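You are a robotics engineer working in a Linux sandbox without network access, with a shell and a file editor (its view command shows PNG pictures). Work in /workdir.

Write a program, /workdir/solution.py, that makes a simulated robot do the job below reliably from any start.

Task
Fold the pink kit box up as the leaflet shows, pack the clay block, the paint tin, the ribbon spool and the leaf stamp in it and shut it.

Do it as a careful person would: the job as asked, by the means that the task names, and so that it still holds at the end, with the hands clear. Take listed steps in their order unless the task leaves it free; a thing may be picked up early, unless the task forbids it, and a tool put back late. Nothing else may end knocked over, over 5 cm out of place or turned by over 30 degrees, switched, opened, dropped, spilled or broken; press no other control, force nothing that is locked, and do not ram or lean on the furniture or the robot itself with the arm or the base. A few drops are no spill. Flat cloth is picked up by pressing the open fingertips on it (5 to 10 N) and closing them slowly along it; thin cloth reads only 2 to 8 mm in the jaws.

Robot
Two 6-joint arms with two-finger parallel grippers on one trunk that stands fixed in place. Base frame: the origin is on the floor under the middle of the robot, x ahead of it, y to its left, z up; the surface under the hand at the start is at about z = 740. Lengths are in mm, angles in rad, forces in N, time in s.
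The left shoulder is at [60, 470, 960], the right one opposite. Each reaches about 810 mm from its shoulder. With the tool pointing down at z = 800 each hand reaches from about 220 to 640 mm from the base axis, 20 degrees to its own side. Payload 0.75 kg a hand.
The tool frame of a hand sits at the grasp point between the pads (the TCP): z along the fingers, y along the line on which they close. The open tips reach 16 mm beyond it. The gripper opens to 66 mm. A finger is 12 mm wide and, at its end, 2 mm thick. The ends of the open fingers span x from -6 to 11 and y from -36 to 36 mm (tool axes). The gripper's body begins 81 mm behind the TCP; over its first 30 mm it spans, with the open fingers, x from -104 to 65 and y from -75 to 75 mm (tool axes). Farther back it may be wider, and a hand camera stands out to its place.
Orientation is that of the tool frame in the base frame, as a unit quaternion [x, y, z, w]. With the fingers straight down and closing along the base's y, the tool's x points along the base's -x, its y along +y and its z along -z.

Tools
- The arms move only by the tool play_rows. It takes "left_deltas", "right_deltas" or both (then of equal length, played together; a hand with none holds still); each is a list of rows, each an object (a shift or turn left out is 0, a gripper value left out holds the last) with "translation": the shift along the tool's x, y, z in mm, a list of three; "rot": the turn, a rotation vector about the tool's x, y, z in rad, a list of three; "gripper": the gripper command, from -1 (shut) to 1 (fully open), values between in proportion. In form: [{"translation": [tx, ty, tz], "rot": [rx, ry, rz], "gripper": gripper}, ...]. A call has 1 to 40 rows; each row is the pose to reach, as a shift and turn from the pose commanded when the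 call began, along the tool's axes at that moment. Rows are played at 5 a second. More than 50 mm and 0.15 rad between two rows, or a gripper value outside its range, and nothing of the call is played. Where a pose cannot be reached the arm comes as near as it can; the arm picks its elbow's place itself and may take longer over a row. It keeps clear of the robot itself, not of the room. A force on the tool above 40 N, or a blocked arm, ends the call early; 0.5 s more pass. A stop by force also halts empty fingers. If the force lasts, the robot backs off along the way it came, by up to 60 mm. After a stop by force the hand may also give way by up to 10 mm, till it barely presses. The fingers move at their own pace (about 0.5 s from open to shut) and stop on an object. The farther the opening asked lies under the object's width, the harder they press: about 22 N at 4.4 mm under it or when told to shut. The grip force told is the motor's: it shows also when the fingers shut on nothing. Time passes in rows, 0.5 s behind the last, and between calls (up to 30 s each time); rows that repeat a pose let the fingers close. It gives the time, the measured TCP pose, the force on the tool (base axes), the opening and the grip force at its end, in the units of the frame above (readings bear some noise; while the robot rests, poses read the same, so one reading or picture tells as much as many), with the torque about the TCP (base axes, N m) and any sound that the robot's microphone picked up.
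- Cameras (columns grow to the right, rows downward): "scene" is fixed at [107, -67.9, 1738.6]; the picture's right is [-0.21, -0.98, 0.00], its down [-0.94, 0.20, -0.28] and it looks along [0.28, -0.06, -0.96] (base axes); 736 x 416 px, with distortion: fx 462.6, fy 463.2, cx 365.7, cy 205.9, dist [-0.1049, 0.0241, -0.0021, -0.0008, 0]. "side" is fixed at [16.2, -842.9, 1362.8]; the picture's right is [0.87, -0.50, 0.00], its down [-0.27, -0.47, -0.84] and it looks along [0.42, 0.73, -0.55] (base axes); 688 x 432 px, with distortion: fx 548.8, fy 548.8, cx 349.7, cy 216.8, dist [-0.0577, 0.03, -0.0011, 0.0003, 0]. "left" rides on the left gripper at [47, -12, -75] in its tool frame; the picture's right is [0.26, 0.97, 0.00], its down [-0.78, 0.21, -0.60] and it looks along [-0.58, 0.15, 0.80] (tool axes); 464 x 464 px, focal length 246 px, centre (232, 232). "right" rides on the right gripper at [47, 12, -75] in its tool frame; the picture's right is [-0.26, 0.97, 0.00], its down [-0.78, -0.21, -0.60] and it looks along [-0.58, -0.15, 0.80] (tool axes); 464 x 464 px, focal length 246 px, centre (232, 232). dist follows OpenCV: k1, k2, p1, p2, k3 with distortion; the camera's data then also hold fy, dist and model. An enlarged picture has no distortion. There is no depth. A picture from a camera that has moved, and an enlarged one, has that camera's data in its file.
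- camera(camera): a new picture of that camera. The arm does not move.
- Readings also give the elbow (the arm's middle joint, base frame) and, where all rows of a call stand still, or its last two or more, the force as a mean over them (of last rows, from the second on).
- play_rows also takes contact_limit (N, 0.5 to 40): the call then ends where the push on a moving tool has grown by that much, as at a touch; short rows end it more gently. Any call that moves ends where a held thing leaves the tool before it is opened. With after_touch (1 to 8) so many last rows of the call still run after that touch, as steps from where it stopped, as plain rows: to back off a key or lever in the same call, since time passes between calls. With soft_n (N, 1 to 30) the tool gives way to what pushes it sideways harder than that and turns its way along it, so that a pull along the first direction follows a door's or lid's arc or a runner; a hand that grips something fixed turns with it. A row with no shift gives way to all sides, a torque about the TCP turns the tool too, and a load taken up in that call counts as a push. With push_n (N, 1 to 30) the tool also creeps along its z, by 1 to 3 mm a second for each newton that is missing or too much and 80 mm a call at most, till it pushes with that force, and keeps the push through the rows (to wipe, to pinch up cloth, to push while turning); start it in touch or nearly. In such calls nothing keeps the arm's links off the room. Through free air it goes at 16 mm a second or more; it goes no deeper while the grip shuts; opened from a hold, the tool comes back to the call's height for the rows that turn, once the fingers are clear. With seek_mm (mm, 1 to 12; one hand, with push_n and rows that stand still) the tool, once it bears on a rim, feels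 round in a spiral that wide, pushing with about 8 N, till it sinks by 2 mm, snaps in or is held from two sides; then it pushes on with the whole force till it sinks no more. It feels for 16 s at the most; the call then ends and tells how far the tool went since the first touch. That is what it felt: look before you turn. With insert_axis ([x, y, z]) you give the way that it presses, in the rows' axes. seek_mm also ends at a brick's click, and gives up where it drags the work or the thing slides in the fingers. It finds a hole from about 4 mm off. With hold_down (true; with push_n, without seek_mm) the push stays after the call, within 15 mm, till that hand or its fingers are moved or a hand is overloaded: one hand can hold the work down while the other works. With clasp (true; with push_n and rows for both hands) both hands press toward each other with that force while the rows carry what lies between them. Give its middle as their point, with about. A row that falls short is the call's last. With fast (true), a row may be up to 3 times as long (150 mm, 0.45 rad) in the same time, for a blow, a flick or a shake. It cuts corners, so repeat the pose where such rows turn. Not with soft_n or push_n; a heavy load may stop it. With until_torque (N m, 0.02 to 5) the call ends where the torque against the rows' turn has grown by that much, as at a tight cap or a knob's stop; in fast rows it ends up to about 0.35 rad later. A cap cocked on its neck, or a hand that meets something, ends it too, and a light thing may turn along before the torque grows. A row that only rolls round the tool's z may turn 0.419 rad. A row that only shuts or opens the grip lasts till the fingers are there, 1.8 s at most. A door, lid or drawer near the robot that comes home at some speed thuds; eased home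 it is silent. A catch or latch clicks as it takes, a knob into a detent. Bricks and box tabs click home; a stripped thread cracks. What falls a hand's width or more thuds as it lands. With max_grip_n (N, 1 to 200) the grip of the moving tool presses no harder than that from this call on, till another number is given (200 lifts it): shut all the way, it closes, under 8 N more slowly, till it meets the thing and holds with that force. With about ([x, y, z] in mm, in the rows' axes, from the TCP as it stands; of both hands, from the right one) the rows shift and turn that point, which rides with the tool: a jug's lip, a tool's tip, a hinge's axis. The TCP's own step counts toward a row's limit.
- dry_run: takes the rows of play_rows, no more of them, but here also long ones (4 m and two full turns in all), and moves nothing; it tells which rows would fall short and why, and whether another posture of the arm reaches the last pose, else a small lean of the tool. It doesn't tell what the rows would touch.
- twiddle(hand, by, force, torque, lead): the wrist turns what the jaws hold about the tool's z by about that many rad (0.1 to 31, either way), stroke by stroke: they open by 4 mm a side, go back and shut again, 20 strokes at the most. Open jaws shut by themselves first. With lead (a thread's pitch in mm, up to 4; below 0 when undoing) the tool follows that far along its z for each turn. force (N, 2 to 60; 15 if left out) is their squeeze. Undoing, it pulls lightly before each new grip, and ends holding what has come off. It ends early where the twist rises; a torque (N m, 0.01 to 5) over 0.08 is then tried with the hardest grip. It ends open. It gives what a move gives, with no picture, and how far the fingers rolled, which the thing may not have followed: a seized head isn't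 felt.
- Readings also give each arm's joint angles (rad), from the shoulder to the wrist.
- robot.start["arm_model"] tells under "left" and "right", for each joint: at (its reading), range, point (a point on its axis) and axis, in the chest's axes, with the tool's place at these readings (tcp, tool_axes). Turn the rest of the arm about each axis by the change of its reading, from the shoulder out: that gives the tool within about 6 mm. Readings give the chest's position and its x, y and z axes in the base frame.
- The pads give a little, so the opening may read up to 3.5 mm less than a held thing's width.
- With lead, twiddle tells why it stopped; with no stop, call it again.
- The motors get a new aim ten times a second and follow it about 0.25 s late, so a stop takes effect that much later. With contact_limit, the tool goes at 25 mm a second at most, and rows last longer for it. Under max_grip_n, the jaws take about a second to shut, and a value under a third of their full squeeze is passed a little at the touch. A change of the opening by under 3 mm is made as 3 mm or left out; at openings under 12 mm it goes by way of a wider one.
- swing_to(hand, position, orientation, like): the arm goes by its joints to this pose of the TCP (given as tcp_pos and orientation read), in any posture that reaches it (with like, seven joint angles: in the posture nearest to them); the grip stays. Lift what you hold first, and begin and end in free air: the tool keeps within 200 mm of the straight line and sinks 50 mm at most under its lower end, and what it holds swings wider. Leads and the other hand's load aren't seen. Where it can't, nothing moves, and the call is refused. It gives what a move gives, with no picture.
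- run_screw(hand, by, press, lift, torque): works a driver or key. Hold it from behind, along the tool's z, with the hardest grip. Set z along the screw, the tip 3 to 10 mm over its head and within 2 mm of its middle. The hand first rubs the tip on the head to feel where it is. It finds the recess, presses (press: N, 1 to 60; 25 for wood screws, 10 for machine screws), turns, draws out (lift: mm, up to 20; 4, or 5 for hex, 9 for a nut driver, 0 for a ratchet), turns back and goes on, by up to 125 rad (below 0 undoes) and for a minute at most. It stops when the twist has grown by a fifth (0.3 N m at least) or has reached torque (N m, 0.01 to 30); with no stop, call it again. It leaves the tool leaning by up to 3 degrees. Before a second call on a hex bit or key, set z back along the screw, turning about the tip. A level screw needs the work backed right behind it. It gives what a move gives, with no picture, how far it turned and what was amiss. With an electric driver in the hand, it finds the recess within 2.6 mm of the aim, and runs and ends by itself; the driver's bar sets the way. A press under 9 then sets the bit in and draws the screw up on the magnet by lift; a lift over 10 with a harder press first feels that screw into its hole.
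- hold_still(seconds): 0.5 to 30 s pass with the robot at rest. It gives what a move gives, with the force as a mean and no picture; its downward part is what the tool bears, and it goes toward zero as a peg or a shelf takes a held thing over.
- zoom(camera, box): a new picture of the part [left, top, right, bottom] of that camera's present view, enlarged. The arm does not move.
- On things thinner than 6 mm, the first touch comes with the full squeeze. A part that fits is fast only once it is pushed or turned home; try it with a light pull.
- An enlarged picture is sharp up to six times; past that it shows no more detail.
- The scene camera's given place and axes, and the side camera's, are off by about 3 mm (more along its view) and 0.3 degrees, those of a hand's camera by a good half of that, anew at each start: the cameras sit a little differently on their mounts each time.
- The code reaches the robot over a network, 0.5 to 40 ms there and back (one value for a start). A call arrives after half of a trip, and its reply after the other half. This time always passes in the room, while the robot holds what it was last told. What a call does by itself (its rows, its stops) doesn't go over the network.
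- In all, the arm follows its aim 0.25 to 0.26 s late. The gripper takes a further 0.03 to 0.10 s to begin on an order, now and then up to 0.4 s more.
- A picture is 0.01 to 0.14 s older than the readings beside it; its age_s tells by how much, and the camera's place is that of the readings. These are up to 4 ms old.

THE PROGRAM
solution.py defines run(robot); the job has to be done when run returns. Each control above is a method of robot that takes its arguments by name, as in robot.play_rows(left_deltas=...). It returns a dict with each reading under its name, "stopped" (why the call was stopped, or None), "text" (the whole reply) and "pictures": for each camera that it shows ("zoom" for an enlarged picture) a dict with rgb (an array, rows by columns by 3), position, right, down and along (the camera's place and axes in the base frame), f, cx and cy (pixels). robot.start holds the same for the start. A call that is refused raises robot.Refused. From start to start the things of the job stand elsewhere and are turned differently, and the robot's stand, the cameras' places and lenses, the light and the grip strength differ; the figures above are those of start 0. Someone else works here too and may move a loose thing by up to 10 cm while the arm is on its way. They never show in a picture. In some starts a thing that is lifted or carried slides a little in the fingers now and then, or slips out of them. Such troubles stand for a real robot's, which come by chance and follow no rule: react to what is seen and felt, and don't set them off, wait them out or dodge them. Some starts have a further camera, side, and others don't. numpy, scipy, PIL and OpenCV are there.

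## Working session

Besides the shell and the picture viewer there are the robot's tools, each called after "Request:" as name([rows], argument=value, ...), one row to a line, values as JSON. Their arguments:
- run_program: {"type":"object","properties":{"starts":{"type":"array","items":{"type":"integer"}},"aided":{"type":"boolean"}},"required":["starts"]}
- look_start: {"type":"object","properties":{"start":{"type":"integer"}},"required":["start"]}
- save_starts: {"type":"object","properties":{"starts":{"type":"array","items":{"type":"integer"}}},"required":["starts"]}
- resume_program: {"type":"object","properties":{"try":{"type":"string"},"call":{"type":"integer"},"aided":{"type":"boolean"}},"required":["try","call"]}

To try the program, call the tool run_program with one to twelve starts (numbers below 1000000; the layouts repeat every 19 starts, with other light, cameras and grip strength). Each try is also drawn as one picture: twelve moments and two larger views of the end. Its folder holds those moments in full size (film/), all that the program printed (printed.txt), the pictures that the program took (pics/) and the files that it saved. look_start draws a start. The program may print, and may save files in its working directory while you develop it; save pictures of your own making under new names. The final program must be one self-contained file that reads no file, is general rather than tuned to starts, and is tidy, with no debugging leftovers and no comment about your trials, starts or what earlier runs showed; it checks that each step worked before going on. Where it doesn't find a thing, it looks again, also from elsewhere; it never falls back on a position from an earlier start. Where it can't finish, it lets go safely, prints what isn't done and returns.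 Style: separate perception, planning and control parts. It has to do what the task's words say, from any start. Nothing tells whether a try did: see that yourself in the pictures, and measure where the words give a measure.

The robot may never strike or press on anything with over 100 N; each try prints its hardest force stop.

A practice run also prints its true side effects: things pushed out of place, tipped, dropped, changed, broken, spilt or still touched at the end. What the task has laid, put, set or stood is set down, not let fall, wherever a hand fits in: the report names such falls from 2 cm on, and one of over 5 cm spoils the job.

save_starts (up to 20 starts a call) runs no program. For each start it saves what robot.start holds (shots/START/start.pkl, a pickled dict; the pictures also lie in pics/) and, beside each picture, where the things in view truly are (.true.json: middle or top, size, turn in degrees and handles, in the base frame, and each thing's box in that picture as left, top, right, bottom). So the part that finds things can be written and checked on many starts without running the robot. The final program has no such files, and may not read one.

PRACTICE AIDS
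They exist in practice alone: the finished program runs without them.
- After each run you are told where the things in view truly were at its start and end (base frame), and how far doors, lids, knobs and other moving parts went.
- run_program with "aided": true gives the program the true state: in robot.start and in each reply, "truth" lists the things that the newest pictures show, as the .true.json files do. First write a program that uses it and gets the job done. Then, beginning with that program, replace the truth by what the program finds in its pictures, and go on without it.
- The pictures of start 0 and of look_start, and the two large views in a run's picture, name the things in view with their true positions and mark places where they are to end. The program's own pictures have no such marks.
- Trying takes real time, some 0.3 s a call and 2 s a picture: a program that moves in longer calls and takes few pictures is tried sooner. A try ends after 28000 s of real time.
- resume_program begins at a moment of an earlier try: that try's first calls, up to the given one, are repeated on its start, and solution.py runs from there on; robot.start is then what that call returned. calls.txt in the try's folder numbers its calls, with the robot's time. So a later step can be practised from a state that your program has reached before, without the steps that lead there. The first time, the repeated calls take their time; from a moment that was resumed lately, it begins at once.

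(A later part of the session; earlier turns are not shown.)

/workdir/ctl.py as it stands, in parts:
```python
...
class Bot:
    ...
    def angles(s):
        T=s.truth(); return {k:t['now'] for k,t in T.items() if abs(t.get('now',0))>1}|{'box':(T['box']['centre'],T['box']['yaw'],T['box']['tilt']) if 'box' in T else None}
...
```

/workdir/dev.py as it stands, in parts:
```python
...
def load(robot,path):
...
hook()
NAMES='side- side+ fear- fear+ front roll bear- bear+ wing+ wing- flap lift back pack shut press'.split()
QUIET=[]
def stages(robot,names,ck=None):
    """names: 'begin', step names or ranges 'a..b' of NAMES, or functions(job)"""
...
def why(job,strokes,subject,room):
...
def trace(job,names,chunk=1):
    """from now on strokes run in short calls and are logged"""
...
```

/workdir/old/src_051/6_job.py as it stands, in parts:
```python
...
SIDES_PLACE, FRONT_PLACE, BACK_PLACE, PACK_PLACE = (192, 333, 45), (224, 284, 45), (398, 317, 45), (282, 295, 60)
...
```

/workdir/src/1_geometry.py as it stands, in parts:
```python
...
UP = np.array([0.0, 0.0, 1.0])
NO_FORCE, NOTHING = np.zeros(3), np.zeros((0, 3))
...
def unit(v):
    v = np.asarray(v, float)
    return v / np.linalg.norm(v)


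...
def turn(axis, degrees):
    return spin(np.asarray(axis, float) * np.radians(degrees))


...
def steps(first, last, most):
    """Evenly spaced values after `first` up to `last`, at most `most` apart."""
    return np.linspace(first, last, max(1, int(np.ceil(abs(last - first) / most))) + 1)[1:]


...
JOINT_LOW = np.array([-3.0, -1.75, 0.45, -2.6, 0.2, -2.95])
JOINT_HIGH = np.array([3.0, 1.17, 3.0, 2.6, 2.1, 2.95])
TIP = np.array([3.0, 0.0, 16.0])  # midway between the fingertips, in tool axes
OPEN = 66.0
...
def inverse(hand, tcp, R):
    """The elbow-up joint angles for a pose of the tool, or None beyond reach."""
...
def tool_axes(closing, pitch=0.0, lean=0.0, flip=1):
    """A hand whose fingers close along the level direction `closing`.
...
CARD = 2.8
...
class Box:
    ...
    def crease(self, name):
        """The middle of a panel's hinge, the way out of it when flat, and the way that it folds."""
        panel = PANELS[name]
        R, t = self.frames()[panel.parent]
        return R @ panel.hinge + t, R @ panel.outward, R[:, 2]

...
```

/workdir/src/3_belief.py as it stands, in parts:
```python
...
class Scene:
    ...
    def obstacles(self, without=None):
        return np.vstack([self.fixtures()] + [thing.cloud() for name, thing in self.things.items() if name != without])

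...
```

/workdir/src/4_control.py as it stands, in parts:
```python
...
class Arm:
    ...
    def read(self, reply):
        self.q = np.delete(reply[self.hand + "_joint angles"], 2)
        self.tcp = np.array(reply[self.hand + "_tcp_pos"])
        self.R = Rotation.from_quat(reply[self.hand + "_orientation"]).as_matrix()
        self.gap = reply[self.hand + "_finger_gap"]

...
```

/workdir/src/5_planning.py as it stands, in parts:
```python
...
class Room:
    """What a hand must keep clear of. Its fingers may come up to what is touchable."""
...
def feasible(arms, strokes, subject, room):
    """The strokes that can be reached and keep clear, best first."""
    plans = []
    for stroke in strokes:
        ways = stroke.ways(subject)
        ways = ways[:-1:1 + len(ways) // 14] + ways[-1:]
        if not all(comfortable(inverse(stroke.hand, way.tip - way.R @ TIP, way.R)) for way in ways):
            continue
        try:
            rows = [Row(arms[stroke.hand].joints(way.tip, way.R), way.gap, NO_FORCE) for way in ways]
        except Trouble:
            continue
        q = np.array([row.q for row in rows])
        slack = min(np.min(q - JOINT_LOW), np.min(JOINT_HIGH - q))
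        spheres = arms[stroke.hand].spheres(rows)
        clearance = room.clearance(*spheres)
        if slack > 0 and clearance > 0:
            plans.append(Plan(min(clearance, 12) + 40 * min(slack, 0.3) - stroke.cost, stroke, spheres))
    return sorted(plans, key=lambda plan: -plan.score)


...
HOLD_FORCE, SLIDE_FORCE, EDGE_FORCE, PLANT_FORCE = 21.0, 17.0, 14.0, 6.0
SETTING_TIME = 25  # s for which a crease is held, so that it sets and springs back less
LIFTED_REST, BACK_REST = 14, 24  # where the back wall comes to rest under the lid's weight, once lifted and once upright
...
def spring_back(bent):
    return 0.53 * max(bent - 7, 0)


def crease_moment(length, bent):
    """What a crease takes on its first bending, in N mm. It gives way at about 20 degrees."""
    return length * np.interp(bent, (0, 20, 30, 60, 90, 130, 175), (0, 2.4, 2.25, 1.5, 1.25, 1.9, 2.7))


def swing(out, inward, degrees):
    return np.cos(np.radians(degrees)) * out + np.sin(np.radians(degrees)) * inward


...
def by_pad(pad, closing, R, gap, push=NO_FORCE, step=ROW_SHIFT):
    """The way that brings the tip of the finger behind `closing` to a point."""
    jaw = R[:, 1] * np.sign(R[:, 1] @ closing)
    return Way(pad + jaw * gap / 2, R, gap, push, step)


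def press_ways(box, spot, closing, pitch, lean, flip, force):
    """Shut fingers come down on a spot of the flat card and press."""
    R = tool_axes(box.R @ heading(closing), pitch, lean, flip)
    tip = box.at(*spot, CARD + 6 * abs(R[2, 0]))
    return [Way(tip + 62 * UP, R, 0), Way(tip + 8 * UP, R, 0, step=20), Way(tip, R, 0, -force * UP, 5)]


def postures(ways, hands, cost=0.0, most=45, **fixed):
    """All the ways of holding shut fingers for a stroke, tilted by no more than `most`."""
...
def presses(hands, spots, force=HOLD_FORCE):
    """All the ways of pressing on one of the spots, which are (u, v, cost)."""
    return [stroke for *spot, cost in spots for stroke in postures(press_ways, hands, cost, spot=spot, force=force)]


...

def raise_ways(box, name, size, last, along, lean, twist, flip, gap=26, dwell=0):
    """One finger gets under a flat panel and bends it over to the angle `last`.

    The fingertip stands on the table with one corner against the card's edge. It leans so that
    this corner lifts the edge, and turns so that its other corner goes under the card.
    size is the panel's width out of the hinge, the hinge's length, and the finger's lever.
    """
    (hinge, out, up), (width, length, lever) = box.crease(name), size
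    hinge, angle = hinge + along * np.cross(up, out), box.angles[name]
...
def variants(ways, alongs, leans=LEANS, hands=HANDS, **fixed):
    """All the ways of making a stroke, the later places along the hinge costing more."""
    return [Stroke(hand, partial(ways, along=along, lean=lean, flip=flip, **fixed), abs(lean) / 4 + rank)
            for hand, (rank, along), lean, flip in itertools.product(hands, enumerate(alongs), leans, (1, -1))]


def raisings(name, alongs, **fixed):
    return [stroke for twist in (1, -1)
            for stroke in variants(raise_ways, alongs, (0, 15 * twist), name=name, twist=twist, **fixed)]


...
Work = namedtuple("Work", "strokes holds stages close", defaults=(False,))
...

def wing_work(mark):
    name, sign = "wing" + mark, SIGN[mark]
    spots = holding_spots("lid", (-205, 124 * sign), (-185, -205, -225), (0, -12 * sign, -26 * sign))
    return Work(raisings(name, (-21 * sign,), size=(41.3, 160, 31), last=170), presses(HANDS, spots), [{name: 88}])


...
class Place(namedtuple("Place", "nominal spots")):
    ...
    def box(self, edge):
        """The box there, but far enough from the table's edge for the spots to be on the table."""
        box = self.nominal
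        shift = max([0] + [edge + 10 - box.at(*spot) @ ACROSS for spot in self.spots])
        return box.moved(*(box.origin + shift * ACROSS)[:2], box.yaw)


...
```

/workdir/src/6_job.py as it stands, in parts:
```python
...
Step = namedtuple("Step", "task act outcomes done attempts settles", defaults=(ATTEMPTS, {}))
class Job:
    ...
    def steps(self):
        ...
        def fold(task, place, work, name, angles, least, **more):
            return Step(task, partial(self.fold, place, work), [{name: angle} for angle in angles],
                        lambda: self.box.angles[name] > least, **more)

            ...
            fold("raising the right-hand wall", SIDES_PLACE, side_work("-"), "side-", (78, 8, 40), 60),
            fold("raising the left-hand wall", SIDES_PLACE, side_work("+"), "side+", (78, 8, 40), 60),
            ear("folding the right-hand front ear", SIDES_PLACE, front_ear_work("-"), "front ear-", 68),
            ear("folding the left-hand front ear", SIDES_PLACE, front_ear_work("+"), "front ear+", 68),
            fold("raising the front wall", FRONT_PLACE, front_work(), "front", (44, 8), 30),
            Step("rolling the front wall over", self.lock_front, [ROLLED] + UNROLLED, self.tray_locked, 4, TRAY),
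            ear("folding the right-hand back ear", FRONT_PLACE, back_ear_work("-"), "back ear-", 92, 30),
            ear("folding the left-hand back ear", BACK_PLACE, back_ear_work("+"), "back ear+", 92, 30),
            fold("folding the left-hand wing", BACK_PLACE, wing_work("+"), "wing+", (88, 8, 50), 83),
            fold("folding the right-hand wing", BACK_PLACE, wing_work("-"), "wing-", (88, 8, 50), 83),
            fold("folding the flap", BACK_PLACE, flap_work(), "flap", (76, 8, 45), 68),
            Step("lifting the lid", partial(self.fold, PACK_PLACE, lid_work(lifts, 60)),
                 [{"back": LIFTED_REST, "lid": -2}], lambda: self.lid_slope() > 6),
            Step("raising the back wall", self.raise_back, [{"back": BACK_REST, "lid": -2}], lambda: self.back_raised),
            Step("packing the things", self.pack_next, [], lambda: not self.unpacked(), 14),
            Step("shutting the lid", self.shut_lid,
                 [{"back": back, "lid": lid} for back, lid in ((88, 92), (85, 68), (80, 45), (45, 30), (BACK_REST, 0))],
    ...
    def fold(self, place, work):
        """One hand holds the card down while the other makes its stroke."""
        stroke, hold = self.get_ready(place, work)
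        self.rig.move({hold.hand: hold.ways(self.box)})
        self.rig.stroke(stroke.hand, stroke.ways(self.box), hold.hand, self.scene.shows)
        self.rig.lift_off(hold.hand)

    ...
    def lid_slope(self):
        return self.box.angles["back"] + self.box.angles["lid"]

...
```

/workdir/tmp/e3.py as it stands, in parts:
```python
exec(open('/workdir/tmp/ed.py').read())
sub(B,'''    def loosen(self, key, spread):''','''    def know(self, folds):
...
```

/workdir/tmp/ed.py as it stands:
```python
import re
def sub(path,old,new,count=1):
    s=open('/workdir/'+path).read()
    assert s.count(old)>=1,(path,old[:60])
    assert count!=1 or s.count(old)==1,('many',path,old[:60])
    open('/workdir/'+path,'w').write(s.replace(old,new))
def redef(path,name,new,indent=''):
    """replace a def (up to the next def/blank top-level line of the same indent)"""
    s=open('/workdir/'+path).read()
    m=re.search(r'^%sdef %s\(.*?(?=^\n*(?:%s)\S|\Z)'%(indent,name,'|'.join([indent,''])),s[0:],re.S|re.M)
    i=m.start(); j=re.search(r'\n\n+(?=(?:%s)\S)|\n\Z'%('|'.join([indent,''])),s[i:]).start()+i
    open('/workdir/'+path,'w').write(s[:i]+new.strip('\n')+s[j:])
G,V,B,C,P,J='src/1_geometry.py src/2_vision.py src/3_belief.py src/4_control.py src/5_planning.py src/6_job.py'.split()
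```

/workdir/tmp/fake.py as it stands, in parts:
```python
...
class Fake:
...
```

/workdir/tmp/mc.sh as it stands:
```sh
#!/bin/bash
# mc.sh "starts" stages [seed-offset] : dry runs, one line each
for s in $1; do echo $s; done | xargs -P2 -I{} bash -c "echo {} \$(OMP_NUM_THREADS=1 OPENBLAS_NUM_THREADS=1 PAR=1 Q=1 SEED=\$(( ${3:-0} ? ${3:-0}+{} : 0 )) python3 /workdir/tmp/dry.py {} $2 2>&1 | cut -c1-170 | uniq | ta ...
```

```bash
cd /workdir && cat > tmp/e1.py <<'EOF'
exec(open('/workdir/tmp/ed.py').read())
redef(P,'raise_ways','''
def finger_at(box, name, along, twist, flip):
    """Gives a function that places the open hand's outer fingertip by its distance from a hinge and its height."""
    hinge, out, up = box.crease(name)
    hinge = hinge + along * np.cross(up, out)

    def way(radial, height, pitch, lean=0.0, yaw=0.0, push=NO_FORCE, step=6, gap=OPEN):
        R = turn(up, -yaw * twist) @ tool_axes(-out, pitch, lean, flip)
        pad = hinge + (radial + 6 * abs(R[:, 0] @ out)) * out + (height - CARD / 2 + 6 * abs(R[2, 0])) * up
        return by_pad(pad, -out, R, gap, push, step)

    return way


def edge_ways(way, out, width, twist):
    """The fingertip stands on the table with one corner against the card's edge. It leans so that
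    this corner lifts the edge, and turns so that its other corner goes under the card."""
    edge, planted = -EDGE_FORCE * out, -PLANT_FORCE * UP
    ways = [way(width + 7, 66, 4, 0, 6), way(width + 7, 8, 4, 0, 6, step=20), way(width + 6, 0, 4, 0, 6, planted),
            way(width, 0, 4, 0, 6, edge + planted, 3), way(width, 0, 4, 0, 6, edge + planted * 0.7)._replace(feel=(-out,))]
    ways += [way(width, 0, 4, lean * twist, 6, edge + planted * 0.7) for lean in (5, 10, 15)]
    return ways + [way(width - pitch / 10, 0, pitch, 15 * twist, yaw, edge * 0.9 + planted * 0.7)
                   for pitch, yaw in ((7, -1), (12, -8), (18, -8), (24, -8), (30, -8))]


def raise_ways(box, name, size, last, along, lean, twist, flip, gap=26, dwell=0):
    """One finger gets under a flat panel and bends it over to the angle `last`.

    size is the panel's width out of the hinge, the hinge's length, and the finger's lever.
    """
    (_, out, up), (width, length, lever), angle = box.crease(name), size, box.angles[name]
    way = finger_at(box, name, along, twist, flip)
    if angle < 45:
        ways, radius = edge_ways(way, out, width, twist), min(width, 88)
        for bent in steps(4, 32 if width < 60 else 44, 4):
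            radial, height = width - radius + radius * np.cos(np.radians(bent)), radius * np.sin(np.radians(bent))
            lift = max(crease_moment(length, bent * radius / width) - 11 * height, 0) / radial
            ways.append(way(radial - 3.5, height - 4, 30, 15 * twist, -8, lift * up - 11 * out))
        if angle < 15:
            ways[-1] = ways[-1]._replace(folds={name: np.degrees(np.arctan2(height, radial))})
    else:
        ways = [way(width + 6, 66, 4, lean), way(width + 6, 24, 22, lean, step=20)]
    first, rest = 40, spring_back(last)
    for bent in np.r_[first, steps(first, last, 8)]:
        radius = lever + np.interp(bent, (first, 62, 110, 170), (2, -3, 0, -8))
        point = swing(out, up, bent) * radius + swing(out, up, bent - 90) * CARD / 2
        push = swing(out, up, max(bent, 62) + 90) * crease_moment(length, bent) / lever
        settled = np.interp(bent, (first, 75), (0, 1)) if angle < 45 else 1
        ways.append(way(point @ out, point @ up + CARD / 2, np.interp(bent, (first, 90), (30, 12)),
                        15 * twist + settled * (lean - 15 * twist), -8 * (1 - settled), push,
                        gap=np.interp(bent, (first, 90, 135, 160), (OPEN, gap, gap, 0))))
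    ways[-1] = ways[-1]._replace(firm=(unit(push),), dwell=dwell)
    for bent in steps(last, rest, 14):
        point = swing(out, up, bent) * np.interp(bent, (rest + 8, last), (width + 9, radius))
        ways.append(way(point @ out + 2, point @ up + 3, 10, lean, step=20, gap=ways[-1].gap))
    return ways + [way(point @ out + 2, width + 24, 10, lean, step=25, gap=ways[-1].gap)]


def back_wall_ways(box, name, along, lean, twist, flip):
    """One finger gets under the far edge of the flat lid and swings it up till the back wall stands, and down again."""
    (_, out, up), width = box.crease(name), 261
    way = finger_at(box, name, along, twist, flip)

    def under(slope, inset, force=0.0, step=14):
        point, settled = swing(out, up, slope) * (width - inset), np.interp(slope, (15, 45), (0, 1))
        return way(point @ out, point @ up - 4, np.interp(slope, (45, 90), (30, 20)), 15 * twist + settled * (lean - 15 * twist),
                   -8 * (1 - settled), force * (swing(out, up, slope + 90) / 4 - out), step, np.interp(slope, (25, 60), (OPEN, 30)))

    ways = edge_ways(way, out, width, twist)
    for slope in np.r_[steps(0.6, 5, 0.7), steps(5, 14, 1.5), steps(14, 96, 3)]:
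        ways.append(under(slope, np.interp(slope, (0, 8, 25, 60), (3.5, 6, 10, 20)), np.interp(slope, (2, 8, 25, 50), (11, 6, 3, 0))))
        if slope in (14, 96):
            ways[-1] = ways[-1]._replace(folds={"back": slope - 10, "lid": 10})
    ways += [under(slope, 20, step=20) for slope in steps(96, BACK_REST - 10, 4)]
    clear = under(BACK_REST - 10, -25)
    return ways + [clear, clear._replace(tip=clear.tip + 70 * UP, step=20)]


def flatten_ways(box, **posture):
    """Shut fingers bring the lid back down on the table, and keep it there till its crease has set."""
    high, low, down = press_ways(box, **posture)
    high = high._replace(tip=high.tip + 40 * UP, step=15)
    return [high, low._replace(step=12), down._replace(dwell=SETTING_TIME), low, high]
''')
sub(P,'''def wing_work(mark):''','''def back_wall_work():
    spots = [(u, v, abs(v + 20) / 8) for u in (10, 30) for v in (-20, 0)]
    return Work(raisings("back", (20,), back_wall_ways), presses(["left"], spots), [{"back": bent} for bent in steps(0, 90, 15)])


def flatten_work():
    strokes = [stroke for v in (-20, 20) for stroke in postures(flatten_ways, ["right"], spot=(-195, v), force=HOLD_FORCE)]
    return Work(strokes, presses(["left"], [(u, v, 0) for u in (10, 30) for v in (-20, 20)]), [{"back": 0, "lid": 0}])


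def wing_work(mark):''')
sub(P,'''def raisings(name, alongs, **fixed):
    return [stroke for twist in (1, -1)
            for stroke in variants(raise_ways, alongs,''','''def raisings(name, alongs, ways=raise_ways, **fixed):
    return [stroke for twist in (1, -1)
            for stroke in variants(ways, alongs,''')
sub(J,'''            fold("folding the left-hand wing"''','''            Step("raising the back wall", partial(self.fold, BACK_PLACE, back_wall_work()),
                 [{"back": BACK_REST, "lid": 0}, {"back": 10, "lid": 0}], lambda: self.lid_slope() > 15),
            Step("laying the lid back", partial(self.fold, BACK_PLACE, flatten_work()),
                 [{"back": 0, "lid": 0}], lambda: self.lid_slope() < 5, settles={"back": 0, "lid": 0}),
            fold("folding the left-hand wing"''')
sub('dev.py','bear+ wing+','bear+ wall flat wing+')
EOF
python3 tmp/e1.py && grep -n "def steps" -A4 src/1_geometry.py && time python3 tmp/dry.py runs/068_start10/ck_bear+.pkl wall,flat,wing+ && grep -v "^look\|try" /tmp/log.txt | cut -c1-220 | head -40
```

```text
65:def steps(first, last, most):
66-    """Evenly spaced values after `first` up to `last`, at most `most` apart."""
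67-    return np.linspace(first, last, max(1, int(np.ceil(abs(last - first) / most))) + 1)[1:]
68-
69-
put cpu0 #267 t=0 box [398.6 313.7] 45.9 err [223.7 165.   -4.1] 
raising the back wall: the right hand cannot reach [478.   5. 982.]
raising the back wall: the right hand cannot reach [478.   5. 982.]
raising the back wall: the right hand cannot reach [478.   5. 982.]
raising the back wall: the right hand cannot reach [478.   5. 982.]
raising the back wall did not work
FAILED in wall #303 t=100 box [398.6 313.7] 45.9 err [223.7 165.   -4.1] 
STAGE <function put at 0x7fc4843f2200>
STAGE wall
plans 2 56
pair ('right', {'along': 20, 'lean': 0, 'flip': 1, 'name': 'back', 'twist': 1}) ('left', {'closing': 270, 'pitch': 15, 'lean': 0, 'flip': -1, 'spot': [10, 0], 'force': 21.0})
#268 left n=10 tip [406.  314.8] z55.8 miss [-1.  -2.7 -9. ] gap 0.0 F0,0,0 g0 
#269 right n=9 tip [ 74.  341.7] z62.9 miss [ 1.2  2.1 -5.4] gap 66.0 F0,0,0 g0 
#270 left n=9 tip [404.8 288.2] z-41.1 miss [-20.6  15.3 -43.9] gap 0.0 F0,0,0 g0 
#271 right n=10 tip [102.8 342.8] z15.5 miss [17.5 16.7 13.2] gap 66.0 F0,0,0 g0 left n=10 tip [389.1 288.6] z-41.2 miss [-31.4   3.8 -44. ] gap 0.0 F0,0,0 g0 
#272 right n=25 tip [104.8 334.6] z85.3 miss [ 6.9  6.8 10.1] gap 66.0 F0,0,0 g0 left n=25 tip [398.9 288.4] z-41.2 miss [-24.6  11.  -44. ] gap 0.0 F0,0,0 g0 
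#273 right n=5 tip [108.3 333.1] z110.9 miss [1.5 3.5 5.6] gap 48.0 F0,0,0 g0 
#274 left n=14 tip [398.3 293.6] z91.2 miss [ 3.3 -4.1 17.2] gap 48.0 F0,0,0 g0 
#275 left n=9 tip [439.7  23.6] z170.5 miss [-2.3  4.2  0.5] gap 66.0 F0,0,0 g0 
#276 right n=10 tip [-84.3 454.9] z243.3 miss [ 2.  -1.3  3.3] gap 66.0 F0,0,0 g0 
plans 2 56
pair ('right', {'along': 20, 'lean': 0, 'flip': 1, 'name': 'back', 'twist': 1}) ('left', {'closing': 270, 'pitch': 15, 'lean': 0, 'flip': -1, 'spot': [10, 0], 'force': 21.0})
#277 left n=10 tip [406.  314.8] z55.8 miss [-1.  -2.7 -9. ] gap 0.0 F0,0,0 g0 
#278 right n=9 tip [ 74.  341.7] z62.9 miss [ 1.2  2.1 -5.4] gap 66.0 F0,0,0 g0 
#279 left n=9 tip [404.8 288.2] z-41.1 miss [-20.6  15.3 -43.9] gap 0.0 F0,0,0 g0 
#280 right n=10 tip [102.8 342.8] z15.5 miss [17.5 16.7 13.2] gap 66.0 F0,0,0 g0 left n=10 tip [389.1 288.6] z-41.2 miss [-31.4   3.8 -44. ] gap 0.0 F0,0,0 g0 
#281 right n=25 tip [104.8 334.6] z85.3 miss [ 6.9  6.8 10.1] gap 66.0 F0,0,0 g0 left n=25 tip [398.9 288.4] z-41.2 miss [-24.6  11.  -44. ] gap 0.0 F0,0,0 g0 
#282 right n=5 tip [108.3 333.1] z110.9 miss [1.5 3.5 5.6] gap 48.0 F0,0,0 g0 
#283 left n=14 tip [398.3 293.6] z91.2 miss [ 3.3 -4.1 17.2] gap 48.0 F0,0,0 g0 
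#284 left n=9 tip [439.7  23.6] z170.5 miss [-2.3  4.2  0.5] gap 66.0 F0,0,0 g0 
#285 right n=10 tip [-84.3 454.9] z243.3 miss [ 2.  -1.3  3.3] gap 66.0 F0,0,0 g0 
plans 2 56
pair ('right', {'along': 20, 'lean': 0, 'flip': 1, 'name': 'back', 'twist': 1}) ('left', {'closing': 270, 'pitch': 15, 'lean': 0, 'flip': -1, 'spot': [10, 0], 'force': 21.0})
#286 left n=10 tip [406.  314.8] z55.8 miss [-1.  -2.7 -9. ] gap 0.0 F0,0,0 g0 
#287 right n=9 tip [ 74.  341.7] z62.9 miss [ 1.2  2.1 -5.4] gap 66.0 F0,0,0 g0 
#288 left n=9 tip [404.8 288.2] z-41.1 miss [-20.6  15.3 -43.9] gap 0.0 F0,0,0 g0 
#289 right n=10 tip [102.8 342.8] z15.5 miss [17.5 16.7 13.2] gap 66.0 F0,0,0 g0 left n=10 tip [389.1 288.6] z-41.2 miss [-31.4   3.8 -44. ] gap 0.0 F0,0,0 g0 
#290 right n=25 tip [104.8 334.6] z85.3 miss [ 6.9  6.8 10.1] gap 66.0 F0,0,0 g0 left n=25 tip [398.9 288.4] z-41.2 miss [-24.6  11.  -44. ] gap 0.0 F0,0,0 g0 
#291 right n=5 tip [108.3 333.1] z110.9 miss [1.5 3.5 5.6] gap 48.0 F0,0,0 g0 
#292 left n=14 tip [398.3 293.6] z91.2 miss [ 3.3 -4.1 17.2] gap 48.0 F0,0,0 g0 
#293 left n=9 tip [439.7  23.6] z170.5 miss [-2.3  4.2  0.5] gap 66.0 F0,0,0 g0 
#294 right n=10 tip [-84.3 454.9] z243.3 miss [ 2.  -1.3  3.3] gap 66.0 F0,0,0 g0 
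plans 2 56
pair ('right', {'along': 20, 'lean': 0, 'flip': 1, 'name': 'back', 'twist': 1}) ('left', {'closing': 270, 'pitch': 15, 'lean': 0, 'flip': -1, 'spot': [10, 0], 'force': 21.0})
#295 left n=10 tip [406.  314.8] z55.8 miss [-1.  -2.7 -9. ] gap 0.0 F0,0,0 g0 
#296 right n=9 tip [ 74.  341.7] z62.9 miss [ 1.2  2.1 -5.4] gap 66.0 F0,0,0 g0 
#297 left n=9 tip [404.8 288.2] z-41.1 miss [-20.6  15.3 -43.9] gap 0.0 F0,0,0 g0 
real	0m5.150s
user	0m5.179s
sys	0m0.072s
```

```bash
cd /workdir && grep -n "JOINT_LOW\|JOINT_HIGH\|def comfortable" -A1 src/1_geometry.py | head -20; cat > tmp/t_wall.py <<'EOF'
import sys,os; sys.path.insert(0,'/workdir/tmp'); os.chdir('/tmp')
from fake import Fake
exec(open('/workdir/dev.py').read())
job=load(Fake(2),'/workdir/runs/068_start10/ck_bear+.pkl')
box=job.box; _,out,up=box.crease('back')
np.set_printoptions(precision=2)
for flip in (1,-1):
  way=finger_at(box,'back',20,1,flip)
  for slope in (0,30,60,80,96):
    for pitch in (20,30,45,60):
        r=[]
        for lean in (-15,0,15):
            p=swing(out,up,slope)*241; w=way(p@out,p@up,pitch,lean,gap=30)
            q=inverse('right',w.tip-w.R@TIP,w.R)
            r.append('none' if q is None else '%.2f/q%d'%(np.minimum(q-JOINT_LOW,JOINT_HIGH-q).min(),1+np.minimum(q-JOINT_LOW,JOINT_HIGH-q).argmin()))
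        if any(x!='none' for x in r): print(flip,slope,pitch,r,w.tip.round())
EOF
python3 tmp/t_wall.py
```

```text
81:JOINT_LOW = np.array([-3.0, -1.75, 0.45, -2.6, 0.2, -2.95])
82:JOINT_HIGH = np.array([3.0, 1.17, 3.0, 2.6, 2.1, 2.95])
83-TIP = np.array([3.0, 0.0, 16.0])  # midway between the fingertips, in tool axes
--
121:def comfortable(q):
122:    return q is not None and bool(np.all(q > JOINT_LOW) and np.all(q < JOINT_HIGH))
123-
1 0 20 ['0.08/q6', '-0.08/q5', '0.12/q5'] [ 296. -183.  747.]
1 0 30 ['0.21/q5', '-0.27/q4', '0.16/q5'] [ 295. -184.  749.]
1 0 45 ['0.28/q4', '-0.40/q4', '-0.00/q4'] [ 293. -186.  752.]
1 0 60 ['0.15/q4', '-0.40/q4', '-0.12/q4'] [ 291. -188.  754.]
1 30 20 ['0.51/q5', '0.37/q5', '0.43/q5'] [ 319. -160.  867.]
1 30 30 ['0.34/q5', '0.11/q5', '0.24/q5'] [ 318. -161.  869.]
1 30 45 ['0.11/q6', '-0.06/q5', '0.16/q5'] [ 316. -163.  872.]
1 30 60 ['0.39/q4', '-0.35/q4', '0.07/q4'] [ 313. -165.  874.]
1 60 20 ['0.84/q5', '0.75/q5', '0.78/q5'] [380. -96. 955.]
1 60 30 ['0.62/q5', '0.49/q5', '0.55/q5'] [379. -97. 958.]
1 60 45 ['0.34/q6', '0.09/q5', '0.23/q5'] [377. -99. 960.]
1 60 60 ['0.17/q6', '-0.07/q4', '0.17/q5'] [ 375. -102.  962.]
1 80 20 ['0.60/q3', '0.64/q3', '0.65/q3'] [435. -40. 984.]
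1 80 30 ['0.76/q2', '0.70/q5', '0.73/q5'] [434. -41. 986.]
1 80 45 ['0.44/q5', '0.26/q5', '0.35/q5'] [432. -43. 989.]
1 80 60 ['-0.15/q6', '-0.13/q5', '0.13/q5'] [430. -45. 991.]
1 96 30 ['0.37/q3', '0.43/q3', '0.42/q3'] [480.   7. 989.]
1 96 45 ['0.53/q5', '0.39/q5', '0.46/q5'] [479.   5. 991.]
1 96 60 ['0.12/q6', '-0.06/q5', '0.15/q5'] [476.   3. 993.]
-1 0 20 ['0.20/q5', '-0.08/q5', '0.11/q5'] [ 296. -183.  747.]
-1 0 30 ['0.22/q5', '-0.21/q4', '0.15/q5'] [ 295. -184.  749.]
-1 0 45 ['0.31/q4', '-0.37/q4', '-0.03/q4'] [ 293. -186.  752.]
-1 0 60 ['0.18/q4', '-0.37/q4', '-0.15/q4'] [ 291. -188.  754.]
-1 30 20 ['0.51/q5', '0.37/q5', '0.43/q5'] [ 319. -160.  867.]
-1 30 30 ['0.35/q5', '0.12/q5', '0.23/q5'] [ 318. -161.  869.]
-1 30 45 ['0.29/q5', '-0.05/q5', '0.14/q5'] [ 316. -163.  872.]
-1 30 60 ['0.41/q4', '-0.31/q4', '0.03/q4'] [ 313. -165.  874.]
-1 60 20 ['0.84/q5', '0.75/q5', '0.78/q5'] [380. -96. 955.]
-1 60 30 ['0.62/q5', '0.49/q5', '0.54/q5'] [379. -97. 958.]
-1 60 45 ['0.35/q5', '0.09/q5', '0.22/q5'] [377. -99. 960.]
-1 60 60 ['0.31/q5', '-0.02/q5', '0.16/q5'] [ 375. -102.  962.]
-1 80 20 ['0.60/q3', '0.64/q3', '0.65/q3'] [435. -40. 984.]
-1 80 30 ['0.75/q2', '0.70/q5', '0.73/q5'] [434. -41. 986.]
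-1 80 45 ['0.45/q5', '0.27/q5', '0.35/q5'] [432. -43. 989.]
-1 80 60 ['0.26/q5', '-0.12/q5', '-0.14/q6'] [430. -45. 991.]
-1 96 30 ['0.36/q3', '0.43/q3', '0.43/q3'] [480.   7. 989.]
-1 96 45 ['0.54/q5', '0.39/q5', '0.46/q5'] [479.   5. 991.]
-1 96 60 ['0.26/q5', '-0.05/q5', '0.13/q5'] [476.   3. 993.]
```

```bash
cd /workdir && cat > tmp/e1.py <<'EOF'
exec(open('/workdir/tmp/ed.py').read())
redef(P,'back_wall_ways','''
def back_wall_ways(box, along, lean, flip):
    """One finger gets under the far edge of the flat lid and swings it up till the back wall stands, and down again."""
    (_, out, up), width = box.crease("back"), 261
    way = finger_at(box, "back", along, np.sign(lean), flip)

    def under(slope, inset, force=0.0, step=14):
        point = swing(out, up, slope) * (width - inset)
        return way(point @ out, point @ up - 4, np.interp(slope, (60, 96), (30, 38)), lean, -8,
                   force * (swing(out, up, slope + 90) / 4 - out), step, np.interp(slope, (25, 60), (OPEN, 30)))

    ways = edge_ways(way, out, width, np.sign(lean))
    for slope in np.r_[steps(0.6, 5, 0.7), steps(5, 14, 1.5), steps(14, 96, 3)]:
        ways.append(under(slope, np.interp(slope, (0, 8, 25, 60), (3.5, 6, 10, 20)), np.interp(slope, (2, 8, 25, 50), (11, 6, 3, 0))))
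        if slope in (14, 96):
            ways[-1] = ways[-1]._replace(folds={"back": slope - 10, "lid": 10})
    ways += [under(slope, 20, step=20) for slope in steps(96, BACK_REST - 10, 4)]
    clear = under(BACK_REST - 10, -25)
    return ways + [clear, clear._replace(tip=clear.tip + 70 * UP, step=20)]
''')
sub(P,'''def raisings(name, alongs, ways=raise_ways, **fixed):
    return [stroke for twist in (1, -1)
            for stroke in variants(ways, alongs,''','''def raisings(name, alongs, **fixed):
    return [stroke for twist in (1, -1)
            for stroke in variants(raise_ways, alongs,''')
sub(P,'''    return Work(raisings("back", (20,), back_wall_ways), presses(["left"], spots), [{"back": bent} for bent in steps(0, 90, 15)])''','''    return Work(variants(back_wall_ways, (20, 0), (15, -15), ["right"]), presses(["left"], spots),
                [{"back": bent} for bent in steps(0, 90, 15)])''')
sub(P,'''        ways = ways[:-1:1 + len(ways) // 14] + ways[-1:]
''','''        ways = ways[:-1:1 + len(ways) // 14] + [way for way in ways if way.folds] + ways[-1:]
''')
EOF
python3 tmp/e1.py && cat > tmp/t_w2.py <<'EOF'
import sys,os; sys.path.insert(0,'/workdir/tmp'); os.chdir('/tmp')
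from fake import Fake
exec(open('/workdir/dev.py').read())
job=load(Fake(2),'/workdir/runs/068_start10/ck_bear+.pkl')
why(job,back_wall_work().strokes,job.box,Room(job.scene.obstacles()))
EOF
python3 tmp/t_w2.py; cat tmp/t_margin.py; tmp/mc.sh "0 10" side-..press
```

```text
right {'along': 20, 'lean': 15, 'flip': 1} slack 0.21 way11 q5 
right {'along': 20, 'lean': 15, 'flip': -1} slack -0.16 way22 q6 chest -7@12,20
right {'along': 20, 'lean': -15, 'flip': 1} slack -0.19 way22 q6 chest -22@12,22
right {'along': 20, 'lean': -15, 'flip': -1} slack 0.31 way11 q5 chest -31@12,20
right {'along': 0, 'lean': 15, 'flip': 1} slack 0.18 way11 q5 chest 10@75,18
right {'along': 0, 'lean': 15, 'flip': -1} slack -0.18 way22 q6 chest -22@12,20
right {'along': 0, 'lean': -15, 'flip': 1} slack -0.19 way22 q6 chest -34@75,14
right {'along': 0, 'lean': -15, 'flip': -1} slack 0.34 way11 q5 chest -46@12,20
"""for each work: share of random box poses / arm faults with a feasible stroke, and the typical best score"""
import sys; exec(open('/workdir/dev.py').read()); M.L=L=lambda *a:None
job,_=pickle.load(open('/workdir/runs/059_start0/ck_begin.pkl','rb')); B=job.scene.belief; rng=np.random.default_rng(1)
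leaf=pickle.load(open('/workdir/tmp/leaflets.pkl','rb'))
S={'side-':64,'side+':64}; E=TRAY|{'back ear-':92}; E2=E|{'back ear+':92}
W={'side-':(SIDES_PLACE,side_work('-'),{}),'side+':(SIDES_PLACE,side_work('+'),{'side-':64}),'fear-':(SIDES_PLACE,front_ear_work('-'),S),'fear+':(SIDES_PLACE,front_ear_work('+'),S|{'front ear-':68}),
 'front':(FRONT_PLACE,front_work(),{}),'roll':(FRONT_PLACE,roll_work(),{'front':44}),'wing+':(BACK_PLACE,wing_work('+'),E2),'wing-':(BACK_PLACE,wing_work('-'),E2|{'wing+':88}),'flap':(BACK_PLACE,flap_work(),E2|{'wing+':88,'wing-':88}),
 'shut':(PACK_PLACE,shut_work(),{'back':24})}
for arg in sys.argv[1:]:
    k,*d=arg.split(':'); d=np.array(eval(d[0]) if d else (0,0,0)); place,work,folds=W[k]; out=[]; rng=np.random.default_rng(1)
    for i in range(12):
        for h in HANDS: B.mean[B.index[h]]=rng.normal(size=14)*B.ARM*0.7
        n=d+rng.uniform(-1,1,3)*[9,9,4]; box=place.box.moved(*(place.box.origin+n[0]*ALONG+n[1]*ACROSS)[:2],place.box.yaw+n[2]).bent({a:v+rng.normal()*2 for a,v in folds.items()})
        clouds=[box.bent(s).cloud() for s in [{}]+work.stages]; up=standing(np.vstack(clouds)); still=clouds[0][np.linalg.norm(clouds[-1]-clouds[0],axis=1)<15]
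        if np.any((up[:,0]<CHEST+2)&(up[:,2]>760)): out.append('chest'); continue
        p=feasible(job.arms,work.strokes,box,Room(leaf[i],still)); out.append('%d/%d'%(len(p),p[0].score) if p else '--')
    print(arg,*out)
0 finished|
10 finished|
```

```bash
cd /workdir && python3 - <<'EOF'
exec(open('/workdir/tmp/ed.py').read())
sub(P,'variants(back_wall_ways, (20, 0), (15, -15)','variants(back_wall_ways, (20, 35, 0), (15, -15)')
EOF
cat > solution.py <<'EOF'
exec(open('/workdir/dev.py').read())
def tr1(job): trace(job,['back','lid','flap'],3)
def run(robot):
    stages(robot,[sync,tr1,'wall','flat',untrace,'wing+..press'],'/workdir/runs/068_start10/ck_bear+.pkl')
EOF
```

```text
(no output)
```

Request:
resume_program(try="068_start10", call=267, aided=true)

```text
start 10: the program ran to its end; ended at 1057 s after 192 calls; force stops 1, the hardest at 40 N; side effects: none; picture: runs/069_start10/film.png
truly, at the start (base frame, mm): pink kit box middle [317.0, -192.0, 741.0], turned 124.0 degrees; clay block middle [432.0, 104.0, 749.0], turned -62.0 degrees; pink kit box inside top [315.0, -193.0, 743.0], turned 124.0 degrees; paint tin middle [535.0, 40.0, 749.0], turned -97.0 degrees; ribbon spool middle [527.0, -194.0, 749.0], turned -135.0 degrees; leaf stamp middle [596.0, -161.0, 749.0], turned -142.0 degrees; pink kit box left side middle [378.0, -284.0, 741.0], turned to 0.0 degrees (shut 90.0, open 0.0); pink kit box right front ear middle [353.0, -35.0, 741.0], turned to -0.0 degrees (shut 90.0, open 0.0); pink kit box back wall middle [220.0, -256.0, 741.0], turned to 0.0 degrees (shut 90.0, open 0.0); pink kit box left back ear middle [282.0, -348.0, 741.0], turned to 0.0 degrees (shut 90.0, open 0.0); pink kit box front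 wall middle [413.0, -127.0, 741.0], turned to -0.0 degrees (shut 90.0, open 0.0); leaflet middle [393.0, -472.0, 873.0], turned -132.0 degrees; pink kit box left front ear middle [476.0, -218.0, 742.0], turned to 0.0 degrees (shut 90.0, open 0.0); pink kit box right side middle [255.0, -100.0, 741.0], turned to 0.0 degrees (shut 90.0, open 0.0); pink kit box wall top middle [436.0, -112.0, 741.0], turned to -0.0 degrees (shut 90.0, open 0.0); pink kit box inner wall middle [458.0, -97.0, 741.0], turned to -0.0 degrees (shut 90.0, open 0.0)
truly, at the end (base frame, mm): pink kit box middle [404.0, -11.0, 741.0], turned 150.0 degrees; clay block middle [530.0, 254.0, 749.0], turned -151.0 degrees; pink kit box inside top [403.0, -12.0, 743.0], turned 150.0 degrees; paint tin middle [595.0, 194.0, 749.0], turned -66.0 degrees; ribbon spool middle [587.0, -264.0, 749.0], turned -166.0 degrees; leaf stamp middle [596.0, -161.0, 749.0], turned -142.0 degrees; leaflet middle [393.0, -472.0, 873.0], turned -132.0 degrees; pink kit box lid flap middle [246.0, -283.0, 782.0], turned to 75.3 degrees (shut 90.0, open 0.0); pink kit box right front ear middle [399.0, 95.0, 766.0], turned to 89.6 degrees (shut 90.0, open 0.0); pink kit box left lid wing middle [361.0, -248.0, 773.0], turned to 90.2 degrees (shut 90.0, open 0.0); pink kit box wall top middle [449.0, 66.0, 790.0], turned to 87.7 degrees (shut 90.0, open 0.0); pink kit box lid middle [291.0, -206.0, 755.0], turned to -1.1 degrees (shut 90.0, open 0.0); pink kit box front wall middle [451.0, 69.0, 766.0], turned to 89.4 degrees (shut 90.0, open 0.0); pink kit box right side middle [329.0, 33.0, 766.0], turned to 89.0 degrees (shut 90.0, open 0.0); pink kit box inner wall middle [447.0, 63.0, 766.0], turned to 91.5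 degrees (shut 90.0, open 0.0); pink kit box right lid wing middle [219.0, -166.0, 773.0], turned to 89.8 degrees (shut 90.0, open 0.0)
truly, parts that move: pink kit box left side turns from 90 (shut) to 0 (open) degrees: 0 at the start, 0 to 137 on the way, 89 at the end; pink kit box right front ear turns from 90 (shut) to 0 (open) degrees: -0 at the start, -0 to 104.5 on the way, 89.6 at the end; pink kit box back wall turns from 90 (shut) to 0 (open) degrees: 0 at the start, -0.2 to 85.2 on the way, 6.3 at the end; pink kit box left back ear turns from 90 (shut) to 0 (open) degrees: 0 at the start, -4.2 to 172 on the way, 93.2 at the end; pink kit box front wall turns from 90 (shut) to 0 (open) degrees: -0 at the start, -0.1 to 95.2 on the way, 89.4 at the end; pink kit box left front ear turns from 90 (shut) to 0 (open) degrees: 0 at the start, -4.2 to 102.2 on the way, 89.6 at the end; pink kit box right side turns from 90 (shut) to 0 (open) degrees: 0 at the start, 0 to 129.2 on the way, 89 at the end; pink kit box wall top turns from 90 (shut) to 0 (open) degrees: -0 at the start, -0 to 98.2 on the way, 87.7 at the end
sync cpu1 #270 t=643 box [398.6 313.9] 45.9 err [ 7.8 -1.1 -0.1] 
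tr1 cpu0 #270 t=643 box [398.6 313.9] 45.9 err [ 7.8 -1.1 -0.1] 
raising the back wall: a move ended early: stopped in row 3 (right hand): the force on the tool passed its limit at 40 N (the readings are from after the stop); the commanded pose is now the measured one
wall cpu6 #330 t=721 box [407.4 304.6] 47.3 err [8.5 0.7 0.3] back=20/24
flat cpu5 #360 t=803 box [405.1 305.3] 47.3 err [ 7.3 -0.4  0.3] 
untrace cpu0 #360 t=803 box [405.1 305.3] 47.3 err [ 7.3 -0.4  0.3] 
wing+ cpu5 #375 t=839 box [404.7 307. ] 47.4 err [ 7.2 -0.9 -0.6] wing+=92/90
wing- cpu4 #390 t=873 box [404.5 307.7] 47.8 err [ 6.6 -0.5 -0.2] wing-=92/91
flap cpu3 #405 t=905 box [410.5 301.8] 50.1 err [ 6.7 -1.1  0.1] flap=74/75
lifting the lid did not work
FAILED in lift #459 t=1057 box [283.2 298.8] 59.7 err [ 7.6 -0.  -0.3] back=7/6
```

```bash
cd /workdir; awk '/STAGE wall/,/untrace/' runs/069_start10/log.txt | grep "^T\|^pair\|^shows\|^chose\|STAGE" | cut -c1-150; awk '/STAGE lift/,/ZZZ/' runs/069_start10/log.txt | grep "^chose\|^pair" | cut -c1-150
```

```text
STAGE wall
pair ('right', {'along': 20, 'lean': 15, 'flip': 1}) ('left', {'closing': 270, 'pitch': 15, 'lean': 0, 'flip': -1, 'spot': [10, 0], 'force': 21.0})
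T at -328,-22,30 push 0,0,0 lag 1,-1,-1 gap 66/66 | -0 -0 0 | box 0,0,0 0 F 3 25
T at -328,-23,4 push 0,0,-6 lag 2,-1,-2 gap 66/66 | -0 -0 0 | box 0,0,0 0 F 18 23
T STOP a move ended early: stopped in row 3 (right hand): the force on the tool passed its limit at 40 N (the readings are from after the stop); the c
chose True 3 {'back': 3, 'lid': -5}
chose True 4 {'back': 0, 'lid': -1}
pair ('right', {'along': 20, 'lean': 15, 'flip': 1}) ('left', {'closing': 270, 'pitch': 15, 'lean': 0, 'flip': -1, 'spot': [10, 0], 'force': 21.0})
T at -327,-24,32 push 0,0,0 lag 0,0,-2 gap 66/66 | 0 -0 -0 | box 0,0,0 0 F 2 25
T at -328,-24,4 push 0,0,-6 lag 2,1,-2 gap 66/66 | 0 -0 -0 | box 0,0,0 0 F 16 23
T at -319,-23,4 push 14,0,-6 lag -2,0,-2 gap 66/66 | 0 -0 -0 | box 0,0,0 0 F 27 21
T at -318,-23,4 push 14,0,-4 lag -2,0,-2 gap 66/66 | 0 -0 -0 | box 1,1,0 0 F 19 24
T at -317,-23,5 push 14,0,-4 lag -1,0,-1 gap 66/66 | 0 0 -0 | box 1,0,0 0 F 23 22
T at -317,-18,8 push 13,0,-4 lag 0,1,-1 gap 66/66 | 0 0 -0 | box 2,1,0 0 F 15 22
T at -319,-16,16 push 13,0,-4 lag 0,0,-2 gap 66/66 | 0 0 -1 | box 2,1,0 0 F 24 22
T at -316,-18,21 push 11,0,3 lag -4,2,-2 gap 66/66 | 0 0 -4 | box 6,1,0 0 F 16 22
T at -315,-18,26 push 10,0,3 lag -3,2,2 gap 66/66 | 0 2 -4 | box 7,0,0 0 F 13 23
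T at -315,-18,35 push 9,0,2 lag -3,2,1 gap 66/66 | 0 4 -3 | box 7,0,0 0 F 12 22
T at -310,-17,57 push 6,0,1 lag -4,1,-1 gap 66/66 | 0 7 -0 | box 7,0,0 0 F 7 22
T at -303,-17,78 push 5,0,1 lag -6,1,-3 gap 66/66 | 0 8 1 | box 7,0,0 0 F 5 23
shows True {'back': 4, 'lid': 10} [6601, 6705, 6822, 6363, 5700, 4698, 3393]
T at -291,-17,114 push 4,0,1 lag -4,1,-2 gap 66/66 | 0 12 2 | box 7,0,0 0 F 5 25
T at -276,-17,146 push 3,0,0 lag -2,1,-3 gap 59/59 | 0 12 2 | box 7,0,0 0 F 6 24
T at -258,-17,172 push 1,0,0 lag 0,0,-2 gap 50/50 | 0 12 2 | box 7,0,0 0 F 7 23
T at -235,-17,193 push 0,0,0 lag 2,0,-1 gap 41/41 | 0 12 2 | box 7,0,0 0 F 7 25
T at -207,-18,210 push 0,0,0 lag 1,0,0 gap 32/32 | 0 12 2 | box 7,0,0 0 F 8 25
T at -175,-17,227 push 0,0,0 lag 2,-1,0 gap 30/30 | 54 12 2 | box 7,0,0 0 F 8 25
T at -140,-17,238 push 0,0,0 lag 1,-1,1 gap 30/30 | 63 12 2 | box 7,0,0 0 F 9 24
T at -105,-18,245 push 0,0,0 lag 2,-1,1 gap 30/30 | 72 12 2 | box 7,0,0 0 F 10 23
T at -68,-19,246 push 0,0,0 lag 2,0,1 gap 30/29 | 82 12 2 | box 7,0,0 0 F 11 23
T at -56,-19,244 push 0,0,0 lag 2,0,2 gap 30/29 | 85 12 2 | box 7,0,0 0 F 12 24
shows True {'back': 86, 'lid': 10} [50572, 50791, 51012, 51954, 54473, 11680, 8195]
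T at -104,-19,246 push 0,0,0 lag 1,1,0 gap 30/30 | 77 12 2 | box 7,0,0 0 F 11 24
T at -152,-19,237 push 0,0,0 lag 1,1,-1 gap 30/29 | 66 12 2 | box 7,0,0 0 F 9 23
T at -195,-18,216 push 0,0,0 lag 0,0,-1 gap 30/29 | 56 12 2 | box 7,0,0 0 F 8 23
T at -231,-19,191 push 0,0,0 lag 1,2,-1 gap 41/42 | 46 12 2 | box 7,0,0 0 F 7 22
T at -259,-18,158 push 0,0,0 lag 0,1,-1 gap 53/53 | 46 1 2 | box 7,0,0 0 F 7 21
T at -280,-17,120 push 0,0,0 lag 0,1,-2 gap 65/65 | 46 -0 1 | box 7,0,0 0 F 3 21
T at -296,-18,74 push 0,0,0 lag 0,2,-2 gap 66/65 | 46 -1 1 | box 7,0,0 0 F 4 22
T at -328,-17,80 push 0,0,0 lag -1,1,1 gap 66/65 | 46 -1 1 | box 7,0,0 0 F 8 22
T at -340,-17,120 push 0,0,0 lag 0,0,-2 gap 66/65 | 46 -1 1 | box 7,0,0 0 F 4 21
T at -341,-18,154 push 0,0,0 lag 1,2,-1 gap 66/65 | 46 -1 1 | box 7,0,0 0 F 4 21
chose True 3 {'back': 21, 'lid': 1}
chose True 4 {'back': 20, 'lid': 2}
STAGE flat
chose True 1 {}
pair ('right', {'closing': 0, 'pitch': 0, 'lean': 0, 'flip': 1, 'spot': (-195, -20), 'force': 21.0}) ('left', {'closing': 270, 'pitch': 15, 'lean': 0,
T at -196,-19,80 push 0,0,0 lag 1,-1,1 gap 0/0 | 24 -2 1 | box 0,0,0 0 F 3 28
T at -196,-19,44 push 0,0,0 lag 1,-1,2 gap 0/0 | 22 -2 1 | box 0,0,0 0 F 3 26
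T at -197,-19,10 push 0,0,0 lag 1,-1,1 gap 0/0 | 5 -3 1 | box 0,0,0 0 F 3 26
T at -198,-19,3 push 0,0,-13 lag 3,-1,3 gap 0/0 | 0 -0 1 | box -1,-1,0 0 F 17 22
T at -198,-19,3 push 0,0,-21 lag 3,-1,-1 gap 0/0 | -0 0 1 | box -1,-1,0 0 F 26 23
T at -198,-20,5 push 0,0,-8 lag 3,0,3 gap 0/0 | 1 -1 1 | box -1,-1,0 0 F 5 25
T at -193,-20,25 push 0,0,0 lag -2,0,-1 gap 0/0 | 1 -1 1 | box -1,-1,0 0 F 4 24
T at -194,-20,65 push 0,0,0 lag -1,0,-1 gap 0/0 | 1 -1 1 | box -1,-1,0 0 F 4 24
T at -196,-20,105 push 0,0,0 lag 1,0,0 gap 0/0 | 1 -1 1 | box -1,-1,0 0 F 4 24
chose True 2 {'back': 3, 'lid': -4}
chose True 3 {'back': 2, 'lid': -2}
STAGE <function untrace at 0x7fb79b9f87c0>
pair ('right', {'along': -250, 'lean': 15, 'flip': 1, 'last': 60}) ('left', {'closing': 45, 'pitch': 0, 'lean': 0, 'flip': -1, 'spot': [40, 40], 'forc
chose True 1 {}
pair ('right', {'along': -250, 'lean': 15, 'flip': 1, 'last': 60}) ('left', {'closing': 225, 'pitch': 0, 'lean': 0, 'flip': 1, 'spot': [40, 40], 'forc
chose True 2 {'back': 10, 'lid': -3}
chose True 3 {'back': 7, 'lid': -2}
pair ('right', {'along': -250, 'lean': 15, 'flip': 1, 'last': 60}) ('left', {'closing': 270, 'pitch': 15, 'lean': 0, 'flip': 1, 'spot': [20, 20], 'for
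chose True 2 {'back': 9, 'lid': -3}
chose True 3 {'back': 7, 'lid': -2}
pair ('right', {'along': -250, 'lean': 15, 'flip': 1, 'last': 60}) ('left', {'closing': 270, 'pitch': 15, 'lean': 0, 'flip': 1, 'spot': [20, 20], 'for
chose True 2 {'back': 9, 'lid': -3}
chose True 3 {'back': 7, 'lid': -2}
pair ('right', {'along': -250, 'lean': 15, 'flip': 1, 'last': 60}) ('left', {'closing': 270, 'pitch': 15, 'lean': 0, 'flip': 1, 'spot': [20, 20], 'for
chose True 2 {'back': 9, 'lid': -2}
chose True 3 {'back': 7, 'lid': -2}
```

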